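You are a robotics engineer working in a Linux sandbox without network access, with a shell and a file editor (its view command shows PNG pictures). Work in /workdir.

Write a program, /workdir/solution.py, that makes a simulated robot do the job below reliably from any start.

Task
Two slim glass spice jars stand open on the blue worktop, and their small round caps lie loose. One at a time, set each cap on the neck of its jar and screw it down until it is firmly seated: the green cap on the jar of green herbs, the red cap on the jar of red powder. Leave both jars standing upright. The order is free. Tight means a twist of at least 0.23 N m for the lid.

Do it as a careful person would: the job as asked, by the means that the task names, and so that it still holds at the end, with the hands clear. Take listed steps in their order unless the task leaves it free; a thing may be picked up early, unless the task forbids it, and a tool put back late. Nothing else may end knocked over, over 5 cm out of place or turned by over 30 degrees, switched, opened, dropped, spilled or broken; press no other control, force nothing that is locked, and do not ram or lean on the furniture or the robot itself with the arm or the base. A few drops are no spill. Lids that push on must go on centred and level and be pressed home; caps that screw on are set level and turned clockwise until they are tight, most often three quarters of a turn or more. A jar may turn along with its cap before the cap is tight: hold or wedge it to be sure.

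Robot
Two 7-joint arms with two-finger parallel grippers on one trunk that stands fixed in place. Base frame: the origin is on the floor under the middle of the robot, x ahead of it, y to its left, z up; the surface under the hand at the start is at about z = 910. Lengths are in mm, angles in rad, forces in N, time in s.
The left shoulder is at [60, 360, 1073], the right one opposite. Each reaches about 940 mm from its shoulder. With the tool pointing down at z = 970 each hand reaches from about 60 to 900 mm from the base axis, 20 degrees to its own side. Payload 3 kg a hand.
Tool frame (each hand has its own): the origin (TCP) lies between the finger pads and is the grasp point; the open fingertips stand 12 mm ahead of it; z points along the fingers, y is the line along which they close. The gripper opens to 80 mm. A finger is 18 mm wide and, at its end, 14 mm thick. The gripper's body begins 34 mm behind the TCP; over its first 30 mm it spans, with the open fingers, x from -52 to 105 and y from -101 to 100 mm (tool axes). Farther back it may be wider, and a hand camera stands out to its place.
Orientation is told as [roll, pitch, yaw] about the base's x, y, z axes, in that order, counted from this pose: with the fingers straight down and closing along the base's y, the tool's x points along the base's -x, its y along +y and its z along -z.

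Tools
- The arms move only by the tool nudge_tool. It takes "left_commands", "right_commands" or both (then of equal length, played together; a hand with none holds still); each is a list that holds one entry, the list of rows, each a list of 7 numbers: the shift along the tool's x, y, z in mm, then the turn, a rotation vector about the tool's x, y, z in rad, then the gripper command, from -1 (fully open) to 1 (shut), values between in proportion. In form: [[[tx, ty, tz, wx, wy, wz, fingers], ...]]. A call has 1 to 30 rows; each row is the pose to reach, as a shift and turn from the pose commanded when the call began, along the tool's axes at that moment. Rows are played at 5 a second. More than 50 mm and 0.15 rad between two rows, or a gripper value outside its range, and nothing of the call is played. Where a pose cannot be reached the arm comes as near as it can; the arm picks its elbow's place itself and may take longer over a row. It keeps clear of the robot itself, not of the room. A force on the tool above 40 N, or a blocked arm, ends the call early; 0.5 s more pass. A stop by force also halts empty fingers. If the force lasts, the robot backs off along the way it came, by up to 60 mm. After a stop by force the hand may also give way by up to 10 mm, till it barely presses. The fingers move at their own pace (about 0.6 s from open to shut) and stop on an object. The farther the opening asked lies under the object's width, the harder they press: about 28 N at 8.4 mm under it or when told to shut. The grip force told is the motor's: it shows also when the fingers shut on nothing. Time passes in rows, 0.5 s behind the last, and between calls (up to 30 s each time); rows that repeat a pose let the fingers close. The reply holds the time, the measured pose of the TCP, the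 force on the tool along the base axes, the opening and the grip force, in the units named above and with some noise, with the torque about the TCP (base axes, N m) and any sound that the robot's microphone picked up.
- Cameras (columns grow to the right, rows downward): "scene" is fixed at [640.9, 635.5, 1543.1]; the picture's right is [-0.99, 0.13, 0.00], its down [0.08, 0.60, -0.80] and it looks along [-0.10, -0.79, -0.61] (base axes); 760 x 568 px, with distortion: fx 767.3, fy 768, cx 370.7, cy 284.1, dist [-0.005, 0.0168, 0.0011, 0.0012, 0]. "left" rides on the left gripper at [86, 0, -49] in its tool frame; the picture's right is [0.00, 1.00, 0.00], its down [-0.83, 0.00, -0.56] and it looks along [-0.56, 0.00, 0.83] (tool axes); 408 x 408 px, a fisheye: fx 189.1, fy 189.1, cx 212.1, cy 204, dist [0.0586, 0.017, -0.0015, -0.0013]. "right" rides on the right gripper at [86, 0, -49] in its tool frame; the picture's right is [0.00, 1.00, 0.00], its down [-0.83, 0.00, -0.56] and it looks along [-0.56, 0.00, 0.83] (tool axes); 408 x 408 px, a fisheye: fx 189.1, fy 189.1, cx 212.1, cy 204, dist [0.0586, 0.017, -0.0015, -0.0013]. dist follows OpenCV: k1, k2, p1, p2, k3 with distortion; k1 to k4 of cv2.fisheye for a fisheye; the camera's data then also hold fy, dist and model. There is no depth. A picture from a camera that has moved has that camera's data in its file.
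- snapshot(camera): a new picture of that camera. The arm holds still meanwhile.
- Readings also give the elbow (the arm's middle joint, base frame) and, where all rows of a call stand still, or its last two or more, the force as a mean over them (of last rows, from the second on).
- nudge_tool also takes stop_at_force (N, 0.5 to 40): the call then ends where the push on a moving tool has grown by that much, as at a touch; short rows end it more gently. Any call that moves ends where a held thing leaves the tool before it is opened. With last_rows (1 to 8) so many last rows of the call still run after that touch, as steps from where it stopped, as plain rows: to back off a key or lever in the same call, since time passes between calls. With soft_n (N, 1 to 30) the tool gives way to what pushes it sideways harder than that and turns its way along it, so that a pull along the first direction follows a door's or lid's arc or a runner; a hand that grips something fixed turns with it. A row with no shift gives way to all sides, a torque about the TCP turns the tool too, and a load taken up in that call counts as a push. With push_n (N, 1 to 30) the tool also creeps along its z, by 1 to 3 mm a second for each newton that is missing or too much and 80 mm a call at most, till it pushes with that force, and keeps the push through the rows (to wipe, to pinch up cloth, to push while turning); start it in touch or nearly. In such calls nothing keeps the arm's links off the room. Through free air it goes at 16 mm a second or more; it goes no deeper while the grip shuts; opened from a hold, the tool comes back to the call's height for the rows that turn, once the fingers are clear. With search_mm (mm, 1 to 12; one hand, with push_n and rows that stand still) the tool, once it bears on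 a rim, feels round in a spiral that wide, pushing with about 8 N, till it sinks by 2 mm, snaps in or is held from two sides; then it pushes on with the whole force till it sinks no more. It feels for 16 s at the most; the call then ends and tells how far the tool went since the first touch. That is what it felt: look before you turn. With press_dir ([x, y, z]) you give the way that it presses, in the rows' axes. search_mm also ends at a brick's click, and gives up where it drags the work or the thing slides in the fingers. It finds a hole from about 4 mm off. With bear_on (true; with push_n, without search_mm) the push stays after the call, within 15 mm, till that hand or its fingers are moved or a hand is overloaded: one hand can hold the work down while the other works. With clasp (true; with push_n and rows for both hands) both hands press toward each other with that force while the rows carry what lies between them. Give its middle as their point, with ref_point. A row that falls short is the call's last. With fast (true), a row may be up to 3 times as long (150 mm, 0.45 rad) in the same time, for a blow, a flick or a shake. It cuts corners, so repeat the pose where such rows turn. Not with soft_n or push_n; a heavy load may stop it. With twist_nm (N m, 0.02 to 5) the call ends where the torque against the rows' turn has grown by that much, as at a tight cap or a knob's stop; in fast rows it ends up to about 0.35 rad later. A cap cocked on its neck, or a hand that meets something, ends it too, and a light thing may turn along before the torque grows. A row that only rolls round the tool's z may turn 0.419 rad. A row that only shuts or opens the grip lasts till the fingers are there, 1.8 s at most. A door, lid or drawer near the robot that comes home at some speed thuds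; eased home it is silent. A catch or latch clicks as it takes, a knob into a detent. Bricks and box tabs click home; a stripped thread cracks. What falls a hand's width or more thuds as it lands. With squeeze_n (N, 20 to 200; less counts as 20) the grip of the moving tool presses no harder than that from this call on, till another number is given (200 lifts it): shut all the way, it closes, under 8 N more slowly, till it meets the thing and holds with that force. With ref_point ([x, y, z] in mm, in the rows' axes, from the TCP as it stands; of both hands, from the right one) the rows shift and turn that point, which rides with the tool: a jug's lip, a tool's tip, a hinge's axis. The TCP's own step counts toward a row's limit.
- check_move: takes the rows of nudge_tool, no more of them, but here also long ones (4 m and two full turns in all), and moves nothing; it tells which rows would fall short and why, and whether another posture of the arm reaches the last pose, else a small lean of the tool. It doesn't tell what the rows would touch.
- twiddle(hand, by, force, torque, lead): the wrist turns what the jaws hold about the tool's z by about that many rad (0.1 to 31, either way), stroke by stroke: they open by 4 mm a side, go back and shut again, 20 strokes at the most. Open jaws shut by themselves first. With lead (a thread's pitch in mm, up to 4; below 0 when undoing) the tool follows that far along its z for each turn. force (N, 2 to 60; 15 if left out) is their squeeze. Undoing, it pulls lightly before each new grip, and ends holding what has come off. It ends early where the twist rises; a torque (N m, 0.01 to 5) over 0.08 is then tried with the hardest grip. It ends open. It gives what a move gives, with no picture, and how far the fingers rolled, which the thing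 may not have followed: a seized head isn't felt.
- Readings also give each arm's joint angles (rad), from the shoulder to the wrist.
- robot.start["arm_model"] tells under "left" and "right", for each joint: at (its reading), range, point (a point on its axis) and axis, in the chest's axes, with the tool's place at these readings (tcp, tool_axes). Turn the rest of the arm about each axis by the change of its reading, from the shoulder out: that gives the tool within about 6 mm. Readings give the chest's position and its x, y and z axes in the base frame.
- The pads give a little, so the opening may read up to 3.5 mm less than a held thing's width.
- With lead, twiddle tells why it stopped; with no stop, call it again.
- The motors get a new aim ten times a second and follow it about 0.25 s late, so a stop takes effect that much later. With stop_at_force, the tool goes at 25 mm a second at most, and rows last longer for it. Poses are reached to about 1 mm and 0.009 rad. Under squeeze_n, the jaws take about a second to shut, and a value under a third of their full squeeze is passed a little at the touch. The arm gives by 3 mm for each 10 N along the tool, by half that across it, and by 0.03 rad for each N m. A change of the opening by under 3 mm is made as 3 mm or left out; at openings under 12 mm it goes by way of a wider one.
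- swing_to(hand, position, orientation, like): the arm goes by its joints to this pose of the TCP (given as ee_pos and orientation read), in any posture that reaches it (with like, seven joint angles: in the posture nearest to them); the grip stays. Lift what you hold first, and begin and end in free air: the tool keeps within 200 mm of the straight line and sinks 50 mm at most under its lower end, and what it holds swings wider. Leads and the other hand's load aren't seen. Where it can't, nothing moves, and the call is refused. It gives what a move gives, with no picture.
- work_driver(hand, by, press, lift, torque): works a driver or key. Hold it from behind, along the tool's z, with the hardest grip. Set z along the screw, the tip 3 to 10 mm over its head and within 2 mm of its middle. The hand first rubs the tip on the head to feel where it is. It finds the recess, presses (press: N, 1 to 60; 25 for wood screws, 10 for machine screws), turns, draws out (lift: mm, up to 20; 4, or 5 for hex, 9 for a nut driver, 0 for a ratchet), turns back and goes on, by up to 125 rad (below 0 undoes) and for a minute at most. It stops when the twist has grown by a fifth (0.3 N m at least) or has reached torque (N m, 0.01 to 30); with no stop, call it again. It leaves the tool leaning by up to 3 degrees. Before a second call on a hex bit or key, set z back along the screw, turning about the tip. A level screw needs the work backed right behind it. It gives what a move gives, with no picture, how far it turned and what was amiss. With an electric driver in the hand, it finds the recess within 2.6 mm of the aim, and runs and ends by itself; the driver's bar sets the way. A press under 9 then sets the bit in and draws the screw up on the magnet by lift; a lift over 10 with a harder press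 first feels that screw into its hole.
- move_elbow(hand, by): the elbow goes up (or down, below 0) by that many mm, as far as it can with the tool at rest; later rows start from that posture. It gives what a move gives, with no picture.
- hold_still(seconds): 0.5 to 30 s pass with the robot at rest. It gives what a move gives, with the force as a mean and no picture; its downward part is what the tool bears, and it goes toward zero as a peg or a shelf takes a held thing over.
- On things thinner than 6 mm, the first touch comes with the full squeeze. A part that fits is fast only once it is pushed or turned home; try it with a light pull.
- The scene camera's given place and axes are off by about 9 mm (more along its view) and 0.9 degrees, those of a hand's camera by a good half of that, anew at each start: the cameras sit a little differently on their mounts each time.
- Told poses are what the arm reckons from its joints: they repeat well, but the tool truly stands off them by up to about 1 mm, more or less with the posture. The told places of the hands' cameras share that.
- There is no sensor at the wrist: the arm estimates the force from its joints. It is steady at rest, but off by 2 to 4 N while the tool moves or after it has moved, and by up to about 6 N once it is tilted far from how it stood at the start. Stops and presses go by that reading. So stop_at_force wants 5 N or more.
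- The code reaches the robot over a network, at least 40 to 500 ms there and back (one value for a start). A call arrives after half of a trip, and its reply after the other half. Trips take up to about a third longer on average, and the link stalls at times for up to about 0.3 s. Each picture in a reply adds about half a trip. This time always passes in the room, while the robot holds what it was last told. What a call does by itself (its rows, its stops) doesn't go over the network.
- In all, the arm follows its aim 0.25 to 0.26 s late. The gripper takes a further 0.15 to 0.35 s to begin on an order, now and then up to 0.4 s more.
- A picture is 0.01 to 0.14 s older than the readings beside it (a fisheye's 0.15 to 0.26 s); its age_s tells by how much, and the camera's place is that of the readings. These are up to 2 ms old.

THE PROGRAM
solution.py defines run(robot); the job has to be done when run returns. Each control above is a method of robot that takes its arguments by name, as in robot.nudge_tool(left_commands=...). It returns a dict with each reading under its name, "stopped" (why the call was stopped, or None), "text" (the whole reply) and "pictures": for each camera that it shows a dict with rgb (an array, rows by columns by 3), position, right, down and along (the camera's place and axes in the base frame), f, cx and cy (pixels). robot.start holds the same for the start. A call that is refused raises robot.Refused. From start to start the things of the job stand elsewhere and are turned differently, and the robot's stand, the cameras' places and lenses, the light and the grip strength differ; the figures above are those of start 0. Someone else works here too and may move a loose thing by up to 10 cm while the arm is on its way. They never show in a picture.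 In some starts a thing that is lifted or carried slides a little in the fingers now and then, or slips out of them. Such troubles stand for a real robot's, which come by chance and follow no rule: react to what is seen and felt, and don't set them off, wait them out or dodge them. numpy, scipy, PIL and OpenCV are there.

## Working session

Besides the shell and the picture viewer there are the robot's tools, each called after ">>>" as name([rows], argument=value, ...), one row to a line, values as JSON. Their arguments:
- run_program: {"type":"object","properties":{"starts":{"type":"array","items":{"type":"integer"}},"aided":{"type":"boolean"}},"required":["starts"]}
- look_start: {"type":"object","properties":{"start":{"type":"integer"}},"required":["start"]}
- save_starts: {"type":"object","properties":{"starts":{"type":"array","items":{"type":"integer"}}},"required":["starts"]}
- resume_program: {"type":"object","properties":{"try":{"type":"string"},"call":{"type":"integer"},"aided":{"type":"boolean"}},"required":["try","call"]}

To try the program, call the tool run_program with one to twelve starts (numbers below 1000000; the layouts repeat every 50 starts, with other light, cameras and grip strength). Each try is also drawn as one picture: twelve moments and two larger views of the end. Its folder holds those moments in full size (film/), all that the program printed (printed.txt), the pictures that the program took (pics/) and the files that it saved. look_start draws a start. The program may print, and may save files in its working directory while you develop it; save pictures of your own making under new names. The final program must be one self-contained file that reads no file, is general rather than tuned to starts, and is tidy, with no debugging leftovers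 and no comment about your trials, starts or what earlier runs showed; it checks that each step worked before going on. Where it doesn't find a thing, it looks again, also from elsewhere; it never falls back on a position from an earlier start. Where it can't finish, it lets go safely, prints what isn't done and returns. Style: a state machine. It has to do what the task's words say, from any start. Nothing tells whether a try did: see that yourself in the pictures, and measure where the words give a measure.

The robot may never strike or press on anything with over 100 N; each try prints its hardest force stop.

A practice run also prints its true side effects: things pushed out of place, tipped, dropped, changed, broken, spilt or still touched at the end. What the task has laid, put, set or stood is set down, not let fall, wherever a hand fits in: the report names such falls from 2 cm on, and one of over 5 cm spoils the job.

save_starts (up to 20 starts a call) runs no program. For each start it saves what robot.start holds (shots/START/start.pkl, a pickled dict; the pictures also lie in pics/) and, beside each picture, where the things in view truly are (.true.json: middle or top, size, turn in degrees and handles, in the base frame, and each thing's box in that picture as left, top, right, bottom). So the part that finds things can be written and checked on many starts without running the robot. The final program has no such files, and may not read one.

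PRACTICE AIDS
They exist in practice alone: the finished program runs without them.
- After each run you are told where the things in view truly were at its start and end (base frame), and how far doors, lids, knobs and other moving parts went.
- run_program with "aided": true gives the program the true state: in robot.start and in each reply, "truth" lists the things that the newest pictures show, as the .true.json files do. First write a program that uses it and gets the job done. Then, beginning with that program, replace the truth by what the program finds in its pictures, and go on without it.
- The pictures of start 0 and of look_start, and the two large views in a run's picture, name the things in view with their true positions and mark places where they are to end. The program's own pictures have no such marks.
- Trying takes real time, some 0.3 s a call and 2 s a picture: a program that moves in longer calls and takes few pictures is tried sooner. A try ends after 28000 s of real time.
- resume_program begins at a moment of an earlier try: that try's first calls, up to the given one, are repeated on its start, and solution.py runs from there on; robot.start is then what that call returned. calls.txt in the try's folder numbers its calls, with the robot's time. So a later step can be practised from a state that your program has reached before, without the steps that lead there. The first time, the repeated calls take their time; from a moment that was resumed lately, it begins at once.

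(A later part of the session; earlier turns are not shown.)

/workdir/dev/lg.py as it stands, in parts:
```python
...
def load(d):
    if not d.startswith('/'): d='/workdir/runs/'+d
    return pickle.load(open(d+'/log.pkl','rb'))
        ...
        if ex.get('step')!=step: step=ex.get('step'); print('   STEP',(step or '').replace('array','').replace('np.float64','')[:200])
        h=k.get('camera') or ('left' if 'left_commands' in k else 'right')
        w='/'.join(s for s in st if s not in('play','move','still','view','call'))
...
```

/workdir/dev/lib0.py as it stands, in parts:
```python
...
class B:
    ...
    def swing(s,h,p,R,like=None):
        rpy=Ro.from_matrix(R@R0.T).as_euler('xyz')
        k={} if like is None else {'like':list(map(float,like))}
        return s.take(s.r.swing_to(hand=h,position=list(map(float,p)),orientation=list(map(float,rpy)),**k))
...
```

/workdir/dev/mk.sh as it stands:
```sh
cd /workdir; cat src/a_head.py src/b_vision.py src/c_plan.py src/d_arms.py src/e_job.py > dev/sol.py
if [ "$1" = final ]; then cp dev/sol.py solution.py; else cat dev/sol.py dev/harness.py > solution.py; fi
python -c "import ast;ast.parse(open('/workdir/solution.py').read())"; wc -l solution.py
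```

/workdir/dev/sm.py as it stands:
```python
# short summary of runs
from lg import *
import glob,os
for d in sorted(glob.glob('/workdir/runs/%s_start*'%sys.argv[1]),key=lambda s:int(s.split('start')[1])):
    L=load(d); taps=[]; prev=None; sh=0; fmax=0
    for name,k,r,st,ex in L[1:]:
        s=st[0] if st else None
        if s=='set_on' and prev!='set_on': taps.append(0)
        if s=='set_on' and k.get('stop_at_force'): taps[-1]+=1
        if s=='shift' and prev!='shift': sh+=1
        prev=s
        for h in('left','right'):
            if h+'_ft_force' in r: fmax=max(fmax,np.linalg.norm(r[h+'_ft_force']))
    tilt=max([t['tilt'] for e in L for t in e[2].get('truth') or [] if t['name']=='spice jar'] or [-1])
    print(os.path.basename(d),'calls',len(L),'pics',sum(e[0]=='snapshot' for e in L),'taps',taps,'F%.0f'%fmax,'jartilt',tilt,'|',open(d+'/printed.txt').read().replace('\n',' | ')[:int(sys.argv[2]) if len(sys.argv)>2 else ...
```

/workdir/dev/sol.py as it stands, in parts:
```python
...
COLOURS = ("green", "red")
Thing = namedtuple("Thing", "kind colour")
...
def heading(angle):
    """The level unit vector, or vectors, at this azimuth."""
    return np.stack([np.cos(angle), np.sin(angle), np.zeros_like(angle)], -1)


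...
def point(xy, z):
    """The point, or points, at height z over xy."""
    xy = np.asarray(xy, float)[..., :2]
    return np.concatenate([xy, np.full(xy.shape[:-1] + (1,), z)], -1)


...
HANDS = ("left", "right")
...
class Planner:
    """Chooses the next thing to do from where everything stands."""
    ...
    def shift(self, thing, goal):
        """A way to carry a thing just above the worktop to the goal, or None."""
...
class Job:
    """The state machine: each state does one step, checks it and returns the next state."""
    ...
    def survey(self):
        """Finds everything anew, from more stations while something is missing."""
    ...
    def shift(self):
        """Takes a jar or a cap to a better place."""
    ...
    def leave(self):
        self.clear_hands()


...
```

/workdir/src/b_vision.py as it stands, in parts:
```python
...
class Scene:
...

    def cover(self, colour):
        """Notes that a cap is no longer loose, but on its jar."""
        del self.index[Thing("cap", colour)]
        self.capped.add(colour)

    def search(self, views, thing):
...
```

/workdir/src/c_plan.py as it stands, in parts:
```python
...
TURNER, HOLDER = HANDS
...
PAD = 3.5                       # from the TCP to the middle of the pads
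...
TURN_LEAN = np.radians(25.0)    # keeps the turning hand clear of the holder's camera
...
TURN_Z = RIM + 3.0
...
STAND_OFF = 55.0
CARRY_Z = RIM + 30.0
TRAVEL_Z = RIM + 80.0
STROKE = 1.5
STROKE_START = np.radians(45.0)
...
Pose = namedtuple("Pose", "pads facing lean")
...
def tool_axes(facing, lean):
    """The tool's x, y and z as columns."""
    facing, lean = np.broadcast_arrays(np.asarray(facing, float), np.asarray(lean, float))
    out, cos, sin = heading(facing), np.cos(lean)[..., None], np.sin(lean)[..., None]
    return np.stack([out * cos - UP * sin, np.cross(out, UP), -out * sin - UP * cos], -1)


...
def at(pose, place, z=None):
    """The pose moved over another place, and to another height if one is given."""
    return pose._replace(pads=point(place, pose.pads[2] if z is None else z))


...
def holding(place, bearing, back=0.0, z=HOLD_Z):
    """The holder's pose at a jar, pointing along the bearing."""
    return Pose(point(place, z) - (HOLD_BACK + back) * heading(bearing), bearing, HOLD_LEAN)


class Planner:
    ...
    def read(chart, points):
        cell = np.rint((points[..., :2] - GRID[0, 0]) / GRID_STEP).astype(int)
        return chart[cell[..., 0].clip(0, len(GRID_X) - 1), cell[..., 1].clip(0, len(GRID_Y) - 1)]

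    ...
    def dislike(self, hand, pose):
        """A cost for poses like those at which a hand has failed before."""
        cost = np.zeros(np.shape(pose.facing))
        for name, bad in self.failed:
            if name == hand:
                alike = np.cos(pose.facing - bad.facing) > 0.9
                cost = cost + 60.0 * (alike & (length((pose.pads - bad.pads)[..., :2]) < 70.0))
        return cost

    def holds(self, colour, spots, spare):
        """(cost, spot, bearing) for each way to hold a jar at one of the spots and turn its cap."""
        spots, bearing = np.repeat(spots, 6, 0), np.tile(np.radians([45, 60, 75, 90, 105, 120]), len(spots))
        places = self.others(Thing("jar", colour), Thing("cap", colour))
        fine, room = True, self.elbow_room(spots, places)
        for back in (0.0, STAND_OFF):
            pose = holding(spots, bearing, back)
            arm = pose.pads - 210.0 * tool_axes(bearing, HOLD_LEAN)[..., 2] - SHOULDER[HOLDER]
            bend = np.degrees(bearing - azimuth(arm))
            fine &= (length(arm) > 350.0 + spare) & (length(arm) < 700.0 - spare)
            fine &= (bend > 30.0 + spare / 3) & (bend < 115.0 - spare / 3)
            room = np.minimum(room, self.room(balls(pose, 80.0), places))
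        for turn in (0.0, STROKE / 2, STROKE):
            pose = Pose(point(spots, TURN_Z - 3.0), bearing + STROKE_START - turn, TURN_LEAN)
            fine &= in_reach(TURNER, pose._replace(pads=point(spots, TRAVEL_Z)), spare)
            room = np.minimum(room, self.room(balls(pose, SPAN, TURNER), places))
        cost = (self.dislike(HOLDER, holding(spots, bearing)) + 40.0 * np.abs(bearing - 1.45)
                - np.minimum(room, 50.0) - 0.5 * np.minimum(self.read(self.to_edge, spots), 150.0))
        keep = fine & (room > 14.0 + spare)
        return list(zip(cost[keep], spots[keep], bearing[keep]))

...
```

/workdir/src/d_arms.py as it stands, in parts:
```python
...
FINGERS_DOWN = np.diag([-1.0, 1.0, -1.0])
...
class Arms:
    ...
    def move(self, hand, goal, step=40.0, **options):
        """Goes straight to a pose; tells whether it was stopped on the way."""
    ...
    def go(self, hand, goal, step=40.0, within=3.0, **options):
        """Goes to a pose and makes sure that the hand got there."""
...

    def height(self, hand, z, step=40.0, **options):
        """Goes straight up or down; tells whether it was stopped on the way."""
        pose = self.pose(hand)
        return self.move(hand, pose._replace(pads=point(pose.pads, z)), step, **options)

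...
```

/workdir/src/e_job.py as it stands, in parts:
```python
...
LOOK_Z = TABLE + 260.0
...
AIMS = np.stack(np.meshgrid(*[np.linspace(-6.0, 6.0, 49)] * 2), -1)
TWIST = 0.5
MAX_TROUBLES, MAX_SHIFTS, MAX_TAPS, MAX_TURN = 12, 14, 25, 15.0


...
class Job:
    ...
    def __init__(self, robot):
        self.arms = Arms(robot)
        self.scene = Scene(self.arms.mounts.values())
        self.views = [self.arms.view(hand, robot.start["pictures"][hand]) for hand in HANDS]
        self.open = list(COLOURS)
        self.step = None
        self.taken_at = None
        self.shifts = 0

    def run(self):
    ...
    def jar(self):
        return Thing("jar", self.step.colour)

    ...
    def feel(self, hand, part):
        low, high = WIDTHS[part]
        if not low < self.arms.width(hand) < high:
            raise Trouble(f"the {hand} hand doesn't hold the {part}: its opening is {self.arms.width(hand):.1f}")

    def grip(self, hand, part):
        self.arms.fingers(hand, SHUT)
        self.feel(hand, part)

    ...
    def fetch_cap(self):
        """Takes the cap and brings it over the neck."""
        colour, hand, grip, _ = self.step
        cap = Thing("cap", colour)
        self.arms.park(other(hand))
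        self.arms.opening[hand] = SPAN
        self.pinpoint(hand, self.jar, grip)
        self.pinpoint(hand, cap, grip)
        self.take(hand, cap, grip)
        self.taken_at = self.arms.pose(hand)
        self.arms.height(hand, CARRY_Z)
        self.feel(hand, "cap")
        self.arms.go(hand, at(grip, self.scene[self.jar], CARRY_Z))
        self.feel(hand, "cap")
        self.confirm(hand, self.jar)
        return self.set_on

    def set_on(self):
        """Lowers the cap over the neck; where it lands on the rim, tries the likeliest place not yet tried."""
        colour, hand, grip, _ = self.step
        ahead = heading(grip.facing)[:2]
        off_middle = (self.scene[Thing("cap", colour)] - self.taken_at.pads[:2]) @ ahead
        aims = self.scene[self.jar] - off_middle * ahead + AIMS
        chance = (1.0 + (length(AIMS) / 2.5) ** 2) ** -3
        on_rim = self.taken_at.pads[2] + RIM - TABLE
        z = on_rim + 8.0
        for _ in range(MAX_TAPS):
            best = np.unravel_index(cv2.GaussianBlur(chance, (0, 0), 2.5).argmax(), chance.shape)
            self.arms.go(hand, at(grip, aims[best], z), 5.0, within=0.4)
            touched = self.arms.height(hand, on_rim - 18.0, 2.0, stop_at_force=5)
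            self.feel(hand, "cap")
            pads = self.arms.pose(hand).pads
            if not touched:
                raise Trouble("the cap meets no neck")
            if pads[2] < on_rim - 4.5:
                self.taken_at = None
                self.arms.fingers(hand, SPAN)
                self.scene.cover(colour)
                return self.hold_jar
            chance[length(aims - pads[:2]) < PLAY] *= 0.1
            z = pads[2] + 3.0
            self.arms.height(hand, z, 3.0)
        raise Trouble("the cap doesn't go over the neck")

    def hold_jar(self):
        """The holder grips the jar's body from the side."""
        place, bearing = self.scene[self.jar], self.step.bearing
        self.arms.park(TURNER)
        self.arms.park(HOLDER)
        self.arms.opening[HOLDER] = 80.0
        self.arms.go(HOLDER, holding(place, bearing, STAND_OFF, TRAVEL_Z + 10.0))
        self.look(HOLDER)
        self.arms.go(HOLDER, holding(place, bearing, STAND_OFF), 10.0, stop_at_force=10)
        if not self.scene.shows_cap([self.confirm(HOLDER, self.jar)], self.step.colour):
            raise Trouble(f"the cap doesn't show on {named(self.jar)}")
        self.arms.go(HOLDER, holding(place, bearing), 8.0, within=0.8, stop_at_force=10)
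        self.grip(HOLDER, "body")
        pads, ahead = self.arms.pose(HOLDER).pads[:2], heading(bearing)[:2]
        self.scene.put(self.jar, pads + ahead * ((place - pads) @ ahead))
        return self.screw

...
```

```bash
cd /workdir; python - <<'E'
import re
def sub(f,a,b):
    s=open(f).read(); assert s.count(a)==1,(f,a,s.count(a)); open(f,'w').write(s.replace(a,b))
sub('src/b_vision.py','''    def cover(self, colour):
        """Notes that a cap is no longer loose, but on its jar."""
        del self.index[Thing("cap", colour)]
        self.capped.add(colour)
''','''    def remove(self, thing):
        """Notes that a thing has been taken off the worktop, and returns its former place."""
        return self.places[self.index.pop(thing)]
''')
sub('src/e_job.py','''        self.taken_at = self.arms.pose(hand)
        self.arms.height(hand, CARRY_Z)
        self.feel(hand, "cap")
        self.arms.go(hand, at(grip, self.scene[self.jar], CARRY_Z))
''','''        self.taken_at = self.arms.pose(hand)
        ahead = heading(grip.facing)[:2]
        self.aim = self.scene[self.jar] - ahead * ((self.scene.remove(cap) - self.taken_at.pads[:2]) @ ahead)
        self.arms.height(hand, CARRY_Z)
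        self.feel(hand, "cap")
        self.arms.go(hand, at(grip, self.aim, CARRY_Z))
''')
sub('src/e_job.py','''        ahead = heading(grip.facing)[:2]
        off_middle = (self.scene[Thing("cap", colour)] - self.taken_at.pads[:2]) @ ahead
        aims = self.scene[self.jar] - off_middle * ahead + AIMS
''','''        aims = self.aim + AIMS
''')
sub('src/e_job.py','self.scene.cover(colour)','self.scene.capped.add(colour)')
sub('src/e_job.py','''        self.taken_at = None
        self.shifts = 0
''','''        self.taken_at = None    # the pose in which the carried cap was gripped
        self.aim = None         # where the pads have to be for that cap to be over the neck
        self.shifts = 0
''')
sub('src/e_job.py','''        self.arms.opening[HOLDER] = 80.0
        self.arms.go(HOLDER, holding(place, bearing, STAND_OFF, TRAVEL_Z + 10.0))
''','''        self.arms.opening[HOLDER] = 80.0
        self.arms.swing(HOLDER, holding(place, bearing, STAND_OFF, LOOK_Z), ELBOW_OUT)
        self.arms.go(HOLDER, holding(place, bearing, STAND_OFF, TRAVEL_Z + 10.0))
''')
sub('src/e_job.py','''TWIST = 0.5
''','''TWIST = 0.5
ELBOW_OUT = [-0.2, 0.5, 0.5, 1.9, 1.5, 1.2, 0.7]     # a posture of the holder that leaves room for the other arm
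''')
sub('src/d_arms.py','''    def height(self''','''    def swing(self, hand, goal, like):
        """Goes to a pose in free air by the joints, in the posture nearest to the given one, if it can."""
        axes = tool_axes(goal.facing, goal.lean)
        orientation = Rotation.from_matrix(axes @ FINGERS_DOWN).as_euler("xyz")
        try:
            self.now = self.robot.swing_to(hand=hand, position=(goal.pads - PAD * axes[:, 2]).tolist(),
                                           orientation=orientation.tolist(), like=like)
        except self.robot.Refused as refusal:
            print("SWING", refusal)
            self.move(hand, goal)

    def height(self''')
sub('src/c_plan.py','cost = cost + 60.0 * (alike','cost = cost + 110.0 * (alike')
sub('src/c_plan.py','''        for turn in (0.0, STROKE / 2, STROKE):
            pose = Pose(point(spots, TURN_Z - 3.0), bearing + STROKE_START - turn, TURN_LEAN)
''','''        for turn in (STROKE, STROKE / 2, 0.0):
            pose = Pose(point(spots, TURN_Z - 3.0), bearing + STROKE_START - turn, TURN_LEAN)
''')
sub('src/c_plan.py','''        cost = (self.dislike(HOLDER, holding(spots, bearing)) + 40.0 * np.abs(bearing - 1.45)
                - np.minimum(room, 50.0) - 0.5 * np.minimum(self.read(self.to_edge, spots), 150.0))''',
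'''        cost = (self.dislike(HOLDER, holding(spots, bearing)) + self.dislike(TURNER, pose)
                + 40.0 * np.abs(bearing - 1.45) - np.minimum(room, 50.0)
                - 0.5 * np.minimum(self.read(self.to_edge, spots), 150.0))''')
s=open('dev/lg.py').read()
s=s.replace("h=k.get('camera') or (","h=k.get('camera') or k.get('hand') or (")
open('dev/lg.py','w').write(s)
E
sh dev/mk.sh
```

```text
1144 solution.py
```

>>> run_program(starts=[3,1,2,4,6,7], aided=true)

```text
start 3: the program ran to its end; ended at 317 s after 167 calls; force stops 0; side effects: none; picture: runs/025_start3/film.png
truly, at the start (base frame, mm): spice jar middle [547.0, -54.0, 960.0], turned -154.0 degrees; spice jar middle [490.0, -267.0, 960.0], turned 178.0 degrees; lid middle [467.0, -180.0, 919.0], turned -90.0 degrees; lid middle [467.0, 20.0, 919.0], turned -90.0 degrees; batter bowl middle [377.0, -711.0, 978.0], turned -66.0 degrees
truly, at the end (base frame, mm): spice jar middle [546.0, -54.0, 960.0], turned -165.0 degrees; spice jar middle [490.0, -267.0, 960.0], turned 176.0 degrees; lid middle [490.0, -267.0, 1004.0], turned -2.0 degrees; cooker front right knob middle [448.0, 473.0, 857.0], turned to 180.0 degrees (shut 180.0, open 0.0); batter bowl middle [377.0, -711.0, 978.0], turned -66.0 degrees; cooker oven dial middle [448.0, 342.0, 857.0], turned to 0.0 degrees (shut 0.0, open 260.0)
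truly, parts that move: cooker-side drawer slides from 0 (shut) to 380 (open) mm: 0 at the start, 0 to 0 on the way, 0 at the end; cooker oven dial turns from 0 (shut) to 260 (open) degrees: 0 at the start, 0 to 0 on the way, 0 at the end; cooker front right knob turns from 180 (shut) to 0 (open) degrees: 180 at the start, 180 to 180 on the way, 180 at the end; corner drawer slides from 0 (shut) to 380 (open) mm: 0 at the start, 0 to 0 on the way, 0 at the end; cooker back right knob turns from 180 (shut) to 0 (open) degrees: 180 at the start, 180 to 180 on the way, 180 at the end
total 4.92 0.01
total 4.76 0.11
Both caps are on tight.

start 1: the program ran to its end; ended at 284 s after 142 calls; force stops 0; side effects: none; picture: runs/025_start1/film.png
truly, at the start (base frame, mm): spice jar middle [561.0, 24.0, 960.0], turned 161.0 degrees; spice jar middle [669.0, -95.0, 960.0], turned 107.0 degrees; lid middle [468.0, 20.0, 919.0], turned -90.0 degrees; lid middle [468.0, -180.0, 919.0], turned -90.0 degrees; cooker oven dial middle [448.0, 342.0, 857.0], turned to 0.0 degrees (shut 0.0, open 260.0); cooker-side drawer middle [606.0, 80.0, 771.0], slid to 0.0 (shut 0.0, open 380.0); cooker front right knob middle [448.0, 473.0, 857.0], turned to 180.0 degrees (shut 180.0, open 0.0)
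truly, at the end (base frame, mm): spice jar middle [562.0, 24.0, 960.0], turned 159.0 degrees; spice jar middle [669.0, -96.0, 960.0], turned 105.0 degrees; cooker front right knob middle [448.0, 473.0, 857.0], turned to 180.0 degrees (shut 180.0, open 0.0); batter bowl middle [377.0, -711.0, 978.0], turned -66.0 degrees; cooker oven dial middle [448.0, 342.0, 857.0], turned to 0.0 degrees (shut 0.0, open 260.0)
truly, parts that move: cooker oven dial turns from 0 (shut) to 260 (open) degrees: 0 at the start, 0 to 0 on the way, 0 at the end; cooker-side drawer slides from 0 (shut) to 380 (open) mm: 0 at the start, 0 to 0 on the way, 0 at the end; cooker front right knob turns from 180 (shut) to 0 (open) degrees: 180 at the start, 180 to 180 on the way, 180 at the end; corner drawer slides from 0 (shut) to 380 (open) mm: 0 at the start, 0 to 0 on the way, 0 at the end; cooker back right knob turns from 180 (shut) to 0 (open) degrees: 180 at the start, 180 to 180 on the way, 180 at the end
total 4.76 0.09
total 4.76 0.16
Both caps are on tight.

start 2: the program ran to its end; ended at 381 s after 223 calls; force stops 0; side effects: spice was pushed out of place; spice was pushed out of place; picture: runs/025_start2/film.png
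truly, at the start (base frame, mm): spice jar middle [703.0, -282.0, 960.0], turned 54.0 degrees; spice jar middle [855.0, -414.0, 960.0], turned -2.0 degrees; lid middle [620.0, -106.0, 919.0], turned -90.0 degrees; lid middle [620.0, -306.0, 919.0], turned -90.0 degrees
truly, at the end (base frame, mm): spice jar middle [710.0, 69.0, 960.0], turned 44.0 degrees; spice jar middle [647.0, -139.0, 960.0], turned -4.0 degrees; cooker front right knob middle [548.0, 423.0, 857.0], turned to 180.0 degrees (shut 180.0, open 0.0); cooker back right knob middle [548.0, 555.0, 857.0], turned to 180.0 degrees (shut 180.0, open 0.0); batter bowl middle [477.0, -760.0, 978.0], turned -66.0 degrees; cooker oven dial middle [548.0, 292.0, 857.0], turned to 0.0 degrees (shut 0.0, open 260.0)
truly, parts that move: cooker oven dial turns from 0 (shut) to 260 (open) degrees: 0 at the start, 0 to 0 on the way, 0 at the end; cooker-side drawer slides from 0 (shut) to 380 (open) mm: 0 at the start, 0 to 0 on the way, 0 at the end; cooker front right knob turns from 180 (shut) to 0 (open) degrees: 180 at the start, 180 to 180 on the way, 180 at the end; cooker back right knob turns from 180 (shut) to 0 (open) degrees: 180 at the start, 180 to 180 on the way, 180 at the end; corner drawer slides from 0 (shut) to 380 (open) mm: 0 at the start, 0 to 0 on the way, 0 at the end
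total 4.91 0.26
total 4.79 0.03
Both caps are on tight.

start 4: the program ran to its end; ended at 437 s after 263 calls; force stops 0; side effects: none; picture: runs/025_start4/film.png
truly, at the start (base frame, mm): spice jar middle [711.0, 227.0, 960.0], turned -80.0 degrees; spice jar middle [769.0, -58.0, 960.0], turned 163.0 degrees; lid middle [570.0, -60.0, 919.0], turned -90.0 degrees; lid middle [570.0, 140.0, 919.0], turned -90.0 degrees; cooker oven dial middle [498.0, 342.0, 857.0], turned to 0.0 degrees (shut 0.0, open 260.0); cooker front right knob middle [498.0, 473.0, 857.0], turned to 180.0 degrees (shut 180.0, open 0.0); cooker back right knob middle [498.0, 604.0, 857.0], turned to 180.0 degrees (shut 180.0, open 0.0); corner drawer middle [655.0, -285.0, 770.0], slid to 0.0 (shut 0.0, open 380.0)
truly, at the end (base frame, mm): spice jar middle [560.0, 40.0, 960.0], turned -86.0 degrees; spice jar middle [680.0, 12.0, 960.0], turned 163.0 degrees; batter bowl middle [427.0, -711.0, 978.0], turned -66.0 degrees; cooker front right knob middle [498.0, 473.0, 857.0], turned to 180.0 degrees (shut 180.0, open 0.0); cooker oven dial middle [498.0, 342.0, 857.0], turned to 0.0 degrees (shut 0.0, open 260.0); cooker back right knob middle [498.0, 604.0, 857.0], turned to 180.0 degrees (shut 180.0, open 0.0)
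truly, parts that move: cooker oven dial turns from 0 (shut) to 260 (open) degrees: 0 at the start, 0 to 0 on the way, 0 at the end; cooker front right knob turns from 180 (shut) to 0 (open) degrees: 180 at the start, 180 to 180 on the way, 180 at the end; cooker back right knob turns from 180 (shut) to 0 (open) degrees: 180 at the start, 180 to 180 on the way, 180 at the end; corner drawer slides from 0 (shut) to 380 (open) mm: 0 at the start, 0 to 0 on the way, 0 at the end; cooker-side drawer slides from 0 (shut) to 380 (open) mm: 0 at the start, 0 to 0 on the way, 0 at the end
total 4.79 0.02
shift: the green jar has slid in the fingers
total 4.83 0.25
Both caps are on tight.

start 6: the program ran to its end; ended at 449 s after 259 calls; force stops 0; side effects: spice was pushed out of place; picture: runs/025_start6/film.png
truly, at the start (base frame, mm): spice jar middle [498.0, -143.0, 960.0], turned 151.0 degrees; spice jar middle [482.0, -311.0, 960.0], turned -158.0 degrees; lid middle [570.0, 100.0, 919.0], turned -90.0 degrees; lid middle [570.0, -100.0, 919.0], turned -90.0 degrees
truly, at the end (base frame, mm): spice jar middle [498.0, -141.0, 960.0], turned 133.0 degrees; spice jar middle [680.0, -19.0, 960.0], turned -168.0 degrees; cooker front right knob middle [498.0, 423.0, 857.0], turned to 180.0 degrees (shut 180.0, open 0.0); lid middle [498.0, -141.0, 1004.0], turned -19.0 degrees; cooker back right knob middle [498.0, 554.0, 857.0], turned to 180.0 degrees (shut 180.0, open 0.0); cooker oven dial middle [498.0, 292.0, 857.0], turned to 0.0 degrees (shut 0.0, open 260.0); batter bowl middle [427.0, -760.0, 978.0], turned -66.0 degrees
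truly, parts that move: cooker oven dial turns from 0 (shut) to 260 (open) degrees: 0 at the start, 0 to 0 on the way, 0 at the end; cooker-side drawer slides from 0 (shut) to 380 (open) mm: 0 at the start, 0 to 0 on the way, 0 at the end; cooker front right knob turns from 180 (shut) to 0 (open) degrees: 180 at the start, 180 to 180 on the way, 180 at the end; cooker back right knob turns from 180 (shut) to 0 (open) degrees: 180 at the start, 180 to 180 on the way, 180 at the end; corner drawer slides from 0 (shut) to 380 (open) mm: 0 at the start, 0 to 0 on the way, 0 at the end
shift: the red jar doesn't show where it should
shift: the red jar doesn't show where it should
total 5.02 0.04
total 5.25 0.07
Both caps are on tight.

start 7: the program ran to its end; ended at 379 s after 209 calls; force stops 0; side effects: none; picture: runs/025_start7/film.png
truly, at the start (base frame, mm): spice jar middle [642.0, -27.0, 960.0], turned 12.0 degrees; spice jar middle [728.0, -175.0, 960.0], turned -153.0 degrees; lid middle [520.0, 138.0, 919.0], turned -90.0 degrees; lid middle [520.0, -62.0, 919.0], turned -90.0 degrees; cooker oven dial middle [448.0, 342.0, 857.0], turned to 0.0 degrees (shut 0.0, open 260.0)
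truly, at the end (base frame, mm): spice jar middle [712.0, 71.0, 960.0], turned 11.0 degrees; spice jar middle [566.0, -193.0, 960.0], turned -157.0 degrees; cooker front right knob middle [448.0, 473.0, 857.0], turned to 180.0 degrees (shut 180.0, open 0.0); batter bowl middle [377.0, -711.0, 978.0], turned -66.0 degrees; cooker oven dial middle [448.0, 342.0, 857.0], turned to 0.0 degrees (shut 0.0, open 260.0); lid middle [566.0, -193.0, 1004.0], turned -4.0 degrees
truly, parts that move: cooker oven dial turns from 0 (shut) to 260 (open) degrees: 0 at the start, 0 to 0 on the way, 0 at the end; cooker-side drawer slides from 0 (shut) to 380 (open) mm: 0 at the start, 0 to 0 on the way, 0 at the end; cooker front right knob turns from 180 (shut) to 0 (open) degrees: 180 at the start, 180 to 180 on the way, 180 at the end; cooker back right knob turns from 180 (shut) to 0 (open) degrees: 180 at the start, 180 to 180 on the way, 180 at the end; corner drawer slides from 0 (shut) to 380 (open) mm: 0 at the start, 0 to 0 on the way, 0 at the end
shift: the red jar has slid in the fingers
total 4.8 0.03
total 4.84 0.07
Both caps are on tight.
```

```bash
cd /workdir/dev; ls ../runs/025_start2; python sm.py 025; python lg.py 025_start2 16 75 | cut -c1-200
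```

```text
calls.txt
film
film.png
log.pkl
pics
printed.txt
solution.py
025_start1 calls 143 pics 24 taps [1, 1] F7 jartilt 0 | 
025_start2 calls 224 pics 56 taps [1, 2] F8 jartilt 1 | 
025_start3 calls 168 pics 24 taps [6, 2] F8 jartilt 0 | 
025_start4 calls 264 pics 54 taps [1, 9] F8 jartilt 1 | 
025_start6 calls 260 pics 57 taps [1, 9] F7 jartilt 1 | 
025_start7 calls 210 pics 47 taps [2, 1] F7 jartilt 4 | 
   STEP Shift(thing=Thing(kind='jar', colour='green'), hand='right', grip=Pose(pads=([ 703.16837537, -282.10472035, 1002.        ]), facing=(2.8797932657906435), lean=0.44), path=[([710.,  70.])])
16 shift/travel/go r t35 [ 653.1 -253.4 1131.8] F [-1.  1.  3.] w 59.9   
17 shift/travel/go r t38 [ 702.  -281.  1093.7] F [-2.  1.  2.] w 59.9   
18 shift/look PIC r 
19 shift/take/go r t41 [ 701.1 -281.7 1044.8] F [-2.  1.  2.] w 59.9   
20 shift/take/confirm/look PIC r 
21 shift/take/go r t43 [ 701.7 -282.5 1018. ] F [-1.  0.  1.] w 59.9   
22 shift/take/go r t44 [ 701.  -282.3 1004.8] F [-0.  0.  3.] w 59.9   
23 shift/take/grip/fingers r t46 [ 700.9 -282.1 1005.3] F [-0.  0.  4.] w 33.0  spi[703,-283,960] 
24 shift/carry/hang PIC r 
25 shift/carry/height r t47 [ 701.1 -281.8 1009.5] F [-0.  2.  1.] w 33.0  spi[703,-283,964]/1 
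26 shift/carry/go r t49 [ 701.8 -253.1 1010.3] F [-1. -0.  0.] w 33.0  spi[704,-254,965]/1 
27 shift/carry/hang PIC r 
28 shift/carry/go r t50 [ 701.5 -222.7 1010.4] F [-1.  1.  0.] w 33.0  spi[703,-224,965] 
29 shift/carry/hang PIC r 
30 shift/carry/go r t52 [ 703.1 -194.  1009.9] F [0. 0. 1.] w 33.0  spi[705,-195,965]/1 
31 shift/carry/hang PIC r 
32 shift/carry/go r t54 [ 704.  -164.7 1010.8] F [-0. -0.  2.] w 33.0  spi[706,-166,966]/1 
33 shift/carry/hang PIC r spi[706,-166,965]/1
34 shift/carry/go r t55 [ 704.2 -135.3 1009.9] F [-1.  0. -0.] w 33.0  spi[706,-136,965] 
35 shift/carry/hang PIC r 
36 shift/carry/go r t57 [ 704.1 -106.4 1010.8] F [-0.  1.  1.] w 33.0  spi[706,-107,965]/1 
37 shift/carry/hang PIC r 
38 shift/carry/go r t59 [ 705.9  -76.1 1010.2] F [-2.  1.  1.] w 33.0  spi[708,-77,965]/1 
39 shift/carry/hang PIC r 
40 shift/carry/go r t60 [ 705.4  -46.3 1010. ] F [-2.  1. -1.] w 33.0  spi[707,-47,965]/1 
41 shift/carry/hang PIC r spi[707,-48,965]
42 shift/carry/go r t62 [ 707.1  -19.  1010.4] F [-1.  0.  0.] w 33.0  spi[709,-20,965]/1 
43 shift/carry/hang PIC r 
44 shift/carry/go r t64 [ 706.7   11.6 1009.8] F [-1.  1.  0.] w 33.0  spi[709,11,965] 
45 shift/carry/hang PIC r 
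46 shift/carry/go r t65 [ 708.3   41.5 1010.2] F [-2.  1.  1.] w 33.0  spi[710,41,965] 
47 shift/carry/hang PIC r spi[710,41,966]
48 shift/carry/go r t67 [ 707.8   70.4 1010.8] F [-1. -1.  0.] w 33.0  spi[710,70,966] 
49 shift/carry/hang PIC r 
50 shift/set_down/height r t69 [ 708.2   70.1 1005.5] F [-1.  1.  2.] w 33.0 row 6 (right hand): touch as  spi[710,69,960] 
51 shift/set_down/fingers r t70 [ 708.6   70.4 1005.7] F [-2.  1.  3.] w 59.9   
52 shift/height r t72 [ 708.1   70.7 1092.4] F [-0.  2.  2.] w 59.9   
53 shift/confirm/look PIC r 
   STEP Capping(colour='green', hand='left', grip=Pose(pads=([ 619.75345139, -105.64728387,  921.5       ]), facing=(0.5235987755982987), lean=0.0), bearing=(1.5707963267948966))
54 fetch_cap/park/travel/go r t76 [ 328.4 -427.8 1204.6] F [-2.  2.  2.] w 59.9   
55 fetch_cap/pinpoint/travel/go l t80 [ 707.4   68.9 1094.2] F [ 1. -1. -1.] w 59.9   
56 fetch_cap/pinpoint/look PIC l 
57 fetch_cap/pinpoint/travel/go l t84 [ 707.9   69.2 1092.9] F [-1.  1.  1.] w 59.9   
58 fetch_cap/pinpoint/look PIC l 
59 fetch_cap/pinpoint/travel/go l t87 [ 620.  -106.4 1093. ] F [-0. -0.  0.] w 59.9   
60 fetch_cap/pinpoint/look PIC l 
61 fetch_cap/pinpoint/travel/go l t91 [ 620.  -105.3 1093.9] F [-0.  1.  1.] w 59.9   
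62 fetch_cap/pinpoint/look PIC l 
63 fetch_cap/take/go l t98 [ 618.9 -106.6  956.6] F [ 1.  1. -0.] w 59.9   
64 fetch_cap/take/look PIC l 
65 fetch_cap/take/go l t99 [ 619.9 -106.1  936.9] F [0. 1. 1.] w 59.9   
66 fetch_cap/take/go l t100 [ 620.5 -105.9  925.6] F [1. 1. 0.] w 59.9   
67 fetch_cap/take/go l t101 [ 619.3 -106.3  925.1] F [ 1. -0. -1.] w 59.9   
68 fetch_cap/take/grip/fingers l t103 [ 619.3 -106.3  924.8] F [ 1. -0. -1.] w 38.4   
69 fetch_cap/height l t104 [ 618.7 -105.  1043.7] F [-0.  0. -2.] w 38.4  lid[619,-105,1038] 
70 fetch_cap/go l t106 [ 709.7   67.8 1043.3] F [1. 1. 1.] w 38.4  lid[710,68,1038] 
71 fetch_cap/confirm/look PIC l lid[710,69,1038]
72 set_on/go l t108 [ 709.4   68.2 1032.3] F [-2.  2. -1.] w 38.4  lid[710,69,1027] 
73 set_on/go l t108 [ 709.4   68.2 1032.6] F [-2.  2. -1.] w 38.4   
74 set_on/height l t111 [ 709.    68.9 1013.1] F [ 0. -1.  1.] w 38.4 row 12 (left hand): touch as  lid[710,69,1007] 
```

```bash
cd /workdir/dev; python - <<'E'
from lg import *
import glob,os
for d in sorted(glob.glob('/workdir/runs/0*_start*')):
    if not os.path.exists(d+'/log.pkl'): continue
    try: L=load(d)
    except Exception as e: continue
    P=[]
    for e in L:
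        r=[x for x in e if isinstance(x,dict) and 'truth' in x] if not isinstance(e,dict) else [e]
        if not r or not r[0].get('truth'): continue
        P.append([np.array(t['centre']) for t in r[0]['truth'] if t['name']=='spice jar'])
    P=[p for p in P if p]
    if not P: continue
    two=[p for p in P if len(p)==2]
    if not two: continue
    print(os.path.basename(d),[int(np.linalg.norm((a-b)[:2])) for a,b in zip(two[0],two[-1])],'maxlift',max(q[2] for p in P for q in p)-960, two[0][0][:2],two[-1][0][:2],two[0][1][:2],two[-1][1][:2])
E
head -c 600 ../runs/025_start2/calls.txt; tail -3 ../runs/025_start2/calls.txt; grep -rl "pushed out" /workdir/runs /tmp/bash_jobs* 2>/dev/null | head
```

```text
003_start1 [0, 1] maxlift 0.0 [561.  24.] [561.  24.] [669. -95.] [670. -95.]
004_start1 [0, 2] maxlift 0.0 [561.  24.] [561.  24.] [670. -95.] [672. -96.]
005_start0 [0, 0] maxlift 0.0 [798. 105.] [798. 105.] [765.  32.] [765.  32.]
006_start0 [0, 0] maxlift 0.0 [798. 105.] [798. 105.] [765.  32.] [765.  32.]
007_start1 [0, 1] maxlift 0.0 [561.  24.] [561.  24.] [674. -87.] [675. -86.]
008_start1 [0, 130] maxlift 5.0 [561.  24.] [561.  24.] [669. -95.] [ 574. -184.]
009_start1 [0, 2] maxlift 1.0 [561.  24.] [561.  24.] [669. -95.] [671. -93.]
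010_start1 [0, 0] maxlift 0.0 [561.  24.] [561.  24.] [669. -95.] [669. -95.]
011_start0 [0, 0] maxlift 0.0 [798. 105.] [798. 105.] [765.  32.] [765.  32.]
011_start12 [0, 0] maxlift 0.0 [ 895. -245.] [ 895. -245.] [ 639. -345.] [ 639. -345.]
011_start14 [0, 0] maxlift 0.0 [ 751. -265.] [ 751. -265.] [ 696. -518.] [ 696. -518.]
011_start16 [0, 0] maxlift 0.0 [423. -77.] [423. -77.] [ 519. -159.] [ 519. -159.]
011_start19 [0, 0] maxlift 0.0 [658.   3.] [658.   3.] [ 723. -264.] [ 723. -264.]
011_start2 [0, 0] maxlift 0.0 [ 703. -282.] [ 703. -282.] [ 855. -414.] [ 855. -414.]
011_start27 [0, 0] maxlift 0.0 [ 483. -185.] [ 483. -185.] [ 602. -328.] [ 602. -328.]
011_start3 [0, 0] maxlift 0.0 [547. -54.] [547. -54.] [ 490. -267.] [ 490. -267.]
011_start37 [0, 0] maxlift 0.0 [728. 194.] [728. 194.] [772.  43.] [772.  43.]
011_start4 [0, 0] maxlift 0.0 [711. 227.] [711. 227.] [769. -58.] [769. -58.]
011_start6 [0, 0] maxlift 0.0 [ 498. -143.] [ 498. -143.] [ 482. -311.] [ 482. -311.]
011_start9 [0, 0] maxlift 0.0 [754.  -1.] [754.  -1.] [687. -29.] [687. -29.]
012_start0 [97, 158] maxlift 6.0 [798. 105.] [703.  84.] [765.  32.] [652. -79.]
012_start3 [260, 205] maxlift 6.0 [547. -54.] [647. 187.] [ 490. -267.] [ 652. -141.]
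016_start0 [151, 72] maxlift 19.0 [798. 105.] [651.  70.] [765.  32.] [746. -38.]
016_start1 [149, 195] maxlift 19.0 [561.  24.] [710.  10.] [669. -95.] [ 652. -290.]
016_start2 [179, 0] maxlift 19.0 [ 703. -282.] [ 620. -441.] [ 855. -414.] [ 855. -414.]
016_start4 [197, 192] maxlift 19.0 [711. 227.] [649.  40.] [769. -58.] [ 681. -229.]
016_start5 [0, 0] maxlift 0.0 [728. 166.] [728. 166.] [766.  71.] [766.  71.]
016_start6 [191, 0] maxlift 19.0 [ 498. -143.] [ 620. -291.] [ 482. -311.] [ 482. -311.]
024_start0 [278, 143] maxlift 6.0 [798. 105.] [ 618. -108.] [765.  32.] [636.  95.]
024_start3 [5, 0] maxlift 0.0 [547. -54.] [542. -56.] [ 490. -267.] [ 490. -267.]
024_start5 [98, 177] maxlift 6.0 [728. 166.] [710.  69.] [766.  71.] [591. 100.]
025_start1 [1, 1] maxlift 0.0 [561.  24.] [562.  24.] [669. -95.] [669. -96.]
025_start2 [351, 344] maxlift 6.0 [ 703. -282.] [710.  69.] [ 855. -414.] [ 647. -139.]
025_start3 [1, 0] maxlift 0.0 [547. -54.] [546. -54.] [ 490. -267.] [ 490. -267.]
025_start4 [240, 113] maxlift 6.0 [711. 227.] [560.  40.] [769. -58.] [680.  12.]
025_start6 [2, 352] maxlift 6.0 [ 498. -143.] [ 498. -141.] [ 482. -311.] [680. -19.]
025_start7 [120, 162] maxlift 6.0 [642. -27.] [712.  71.] [ 728. -175.] [ 566. -193.]
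1 1.6 s nudge_tool
2 3.8 s nudge_tool
3 3.9 s snapshot
4 7.6 s nudge_tool
5 7.8 s snapshot
6 11.5 s nudge_tool
7 11.6 s snapshot
8 14.5 s nudge_tool
9 17.3 s nudge_tool
10 19.8 s nudge_tool
11 19.9 s snapshot
12 23.6 s nudge_tool
13 23.7 s snapshot
14 27.4 s nudge_tool
15 27.6 s snapshot
16 34.9 s nudge_tool
17 37.9 s nudge_tool
18 38.0 s snapshot
19 40.7 s nudge_tool
20 40.8 s snapshot
21 42.7 s nudge_tool
22 44.2 s nudge_tool
23 46.0 s nudge_tool
24 46.1 s snapshot
25 47.4 s nudge_tool
26 48.9 s nudge_tool
27 49.0 s snapshot
28 50.5 s nudge_tool
29 50.6 s snapshot
30 52.1 s nudge_tool
31 52.221 374.8 s snapshot
222 376.4 s nudge_tool
223 380.8 s nudge_tool
```

View /workdir/runs/025_start2/film.png

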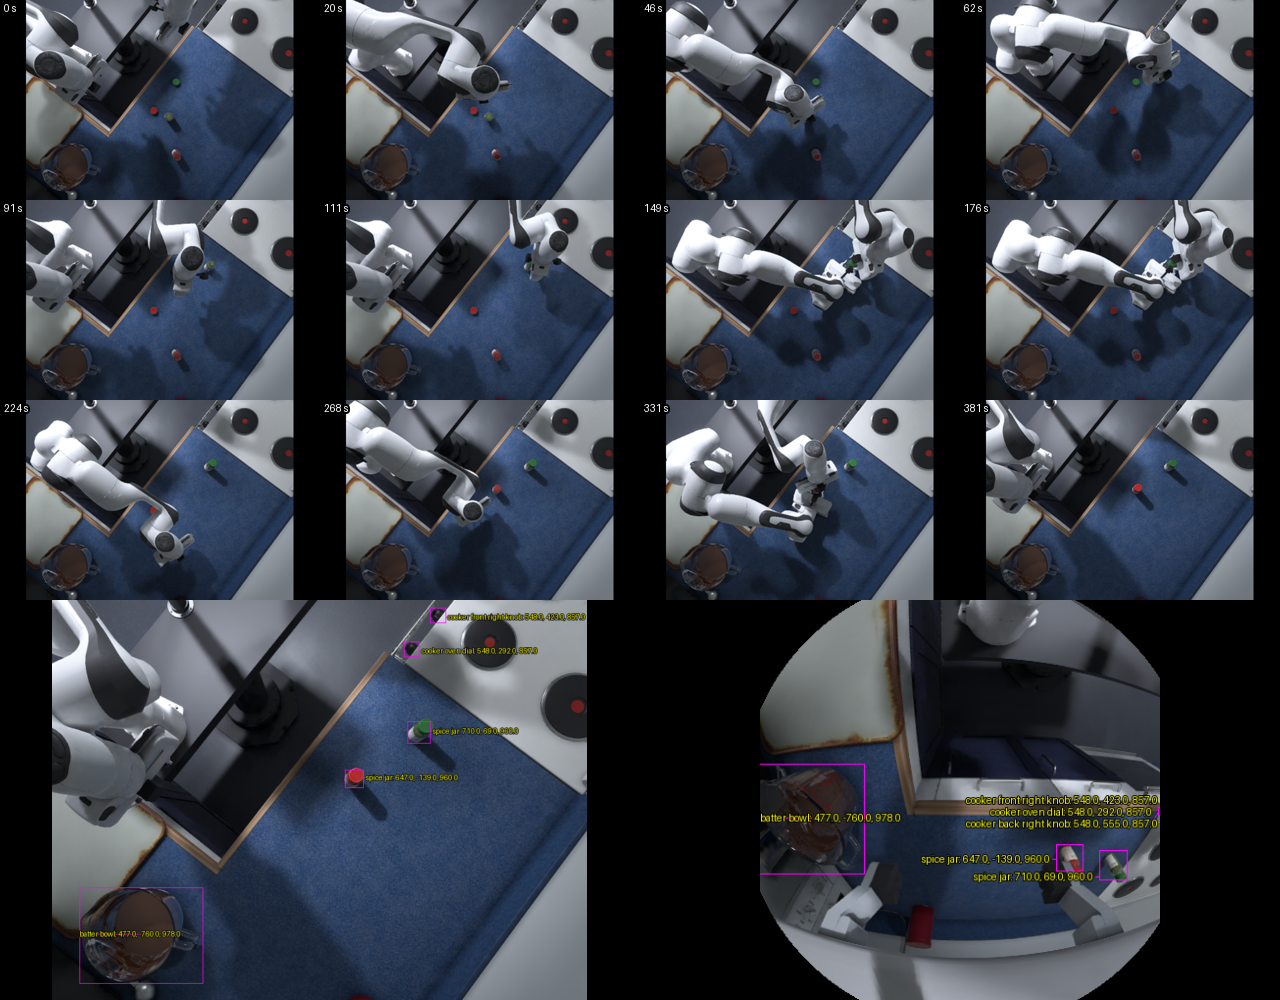

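```bash
cd /workdir/dev; cat > e8.py <<'E'

def run(robot):
    j = Job(robot); j.survey()
    print({h: np.round(robot.start['arm_model'][h]['range'],2).tolist() for h in HANDS})
    jar = min((Thing('jar', c) for c in COLOURS), key=lambda t: j.scene[t][1]); home = j.scene[jar].copy()
    p = Planner(j.scene, [])
    s = p.shift(jar, home + [0, -150.])
    j.step = s._replace(path=[home + [0, -190.], home + [0, -10.], home + [0, -190.], home + [0, -70.]])
    try: j.shift()
    except Trouble as t: print(t)
    j.leave()
E
sh mk.sh final; cat sol.py e8.py > ../solution.py; cat p1.py
```

```text
1117 solution.py
from data import *
import time
exec(''.join(open('../src/'+f).read() for f in('a_head.py','b_vision.py','c_plan.py')))
np.set_printoptions(precision=0,suppress=True,linewidth=220)
def layout(i):
    s=pickle.load(open(f'../shots/{i}/start.pkl','rb')); th={}; dial=None
    for f in glob.glob(f'../shots/{i}/pics/*.true.json'):
        for t in json.load(open(f))['things']:
            if t['name'] in('lid','spice jar'): th[tuple(t['centre'])]=t
            if t['name']=='cooker oven dial': dial=t['centre']
    V=[('s',h,s['pictures'][h],s) for h in('left','right')]
    T=name(V,th); P={t:T[t.colour,t.kind][:2].astype(float) for t in THINGS}
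    if dial is None: dial=[min(P[THINGS[2]][0]-22,548),292]
    return P,dial
def blue(P,dial):
    e=dial[0]-35
    b=(GRID[...,0]>e)&(GRID[...,0]<e+570)&(GRID[...,1]<dial[1]-50)
    b&=length(GRID-[e-36,-730])>120
    b&=length(GRID-((P[THINGS[2]]+P[THINGS[3]])/2+[430,-420]))>70
    return b.astype(np.float32)
class Fake:
    def __init__(s,P,B): s.index=dict(P); s.blue=B; s.capped=set()
    def __getitem__(s,t): return s.index[t]
def play(P,B,rng):
    S=Fake(P,B); todo=list(COLOURS); out=[]; tm=0; nj=nc=0
    for n in range(10):
        t0=time.time(); st=Planner(S,[]).next_step(todo); tm=max(tm,time.time()-t0)
        if st is None: out.append('NONE'); break
        if isinstance(st,Capping):
            out.append(f'CAP {st.colour[0]} {st.hand[0]}{np.degrees(st.grip.facing):.0f} b{np.degrees(st.bearing):.0f}'); todo.remove(st.colour); del S.index[Thing('cap',st.colour)]; S.capped=S.capped|{st.colour}
            if not todo: break
        else:
            nj+=st.thing.kind=='jar'; nc+=st.thing.kind=='cap'
            out.append(f'{part_of(st.thing,S.capped)} {st.thing.colour[0]} {st.hand[0]}{np.degrees(st.grip.facing):.0f}/{np.degrees(st.grip.lean):.0f} {S[st.thing]}>{np.array(st.path).ravel()}'); S.index[st.thing]=st.path[-1]+rng.normal(0,1.5,2)
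    else: out.append('LOOP')
    return out,tm,nj,nc
if __name__=='__main__':
    rng=np.random.default_rng(0); J=C=0
    for i in range(40):
        P,dial=layout(i); out,tm,nj,nc=play(P,blue(P,dial),rng); J+=nj; C+=nc; print(i,f'{tm:.1f}',' | '.join(out).replace('.','').replace('  ',' '))
    print(J,C)
```

>>> run_program(starts=[1], aided=true)

```text
start 1: the program ran to its end; ended at 92 s after 83 calls; force stops 0; side effects: none; picture: runs/026_start1/film.png
truly, at the start (base frame, mm): spice jar middle [561.0, 24.0, 960.0], turned 161.0 degrees; spice jar middle [669.0, -95.0, 960.0], turned 107.0 degrees; lid middle [468.0, 20.0, 919.0], turned -90.0 degrees; lid middle [468.0, -180.0, 919.0], turned -90.0 degrees; cooker oven dial middle [448.0, 342.0, 857.0], turned to 0.0 degrees (shut 0.0, open 260.0); cooker-side drawer middle [606.0, 80.0, 771.0], slid to 0.0 (shut 0.0, open 380.0); cooker front right knob middle [448.0, 473.0, 857.0], turned to 180.0 degrees (shut 180.0, open 0.0)
truly, at the end (base frame, mm): spice jar middle [561.0, 24.0, 960.0], turned 161.0 degrees; spice jar middle [669.0, -165.0, 960.0], turned 106.0 degrees; cooker front right knob middle [448.0, 473.0, 857.0], turned to 180.0 degrees (shut 180.0, open 0.0); batter bowl middle [377.0, -711.0, 978.0], turned -66.0 degrees; cooker oven dial middle [448.0, 342.0, 857.0], turned to 0.0 degrees (shut 0.0, open 260.0); lid middle [468.0, -180.0, 919.0], turned -90.0 degrees
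truly, parts that move: cooker oven dial turns from 0 (shut) to 260 (open) degrees: 0 at the start, 0 to 0 on the way, 0 at the end; cooker-side drawer slides from 0 (shut) to 380 (open) mm: 0 at the start, 0 to 0 on the way, 0 at the end; cooker front right knob turns from 180 (shut) to 0 (open) degrees: 180 at the start, 180 to 180 on the way, 180 at the end; corner drawer slides from 0 (shut) to 380 (open) mm: 0 at the start, 0 to 0 on the way, 0 at the end; cooker back right knob turns from 180 (shut) to 0 (open) degrees: 180 at the start, 180 to 180 on the way, 180 at the end
{'left': [[-2.86, 2.86], [-1.73, 1.73], [-2.86, 2.86], [0.1, 3.04], [-2.86, 2.86], [-0.58, 3.12], [-3.65, 2.08]], 'right': [[-2.86, 2.86], [-1.73, 1.73], [-2.86, 2.86], [0.1, 3.04], [-2.86, 2.86], [-0.58, 3.12], [-3.65, 2.08]]}
```

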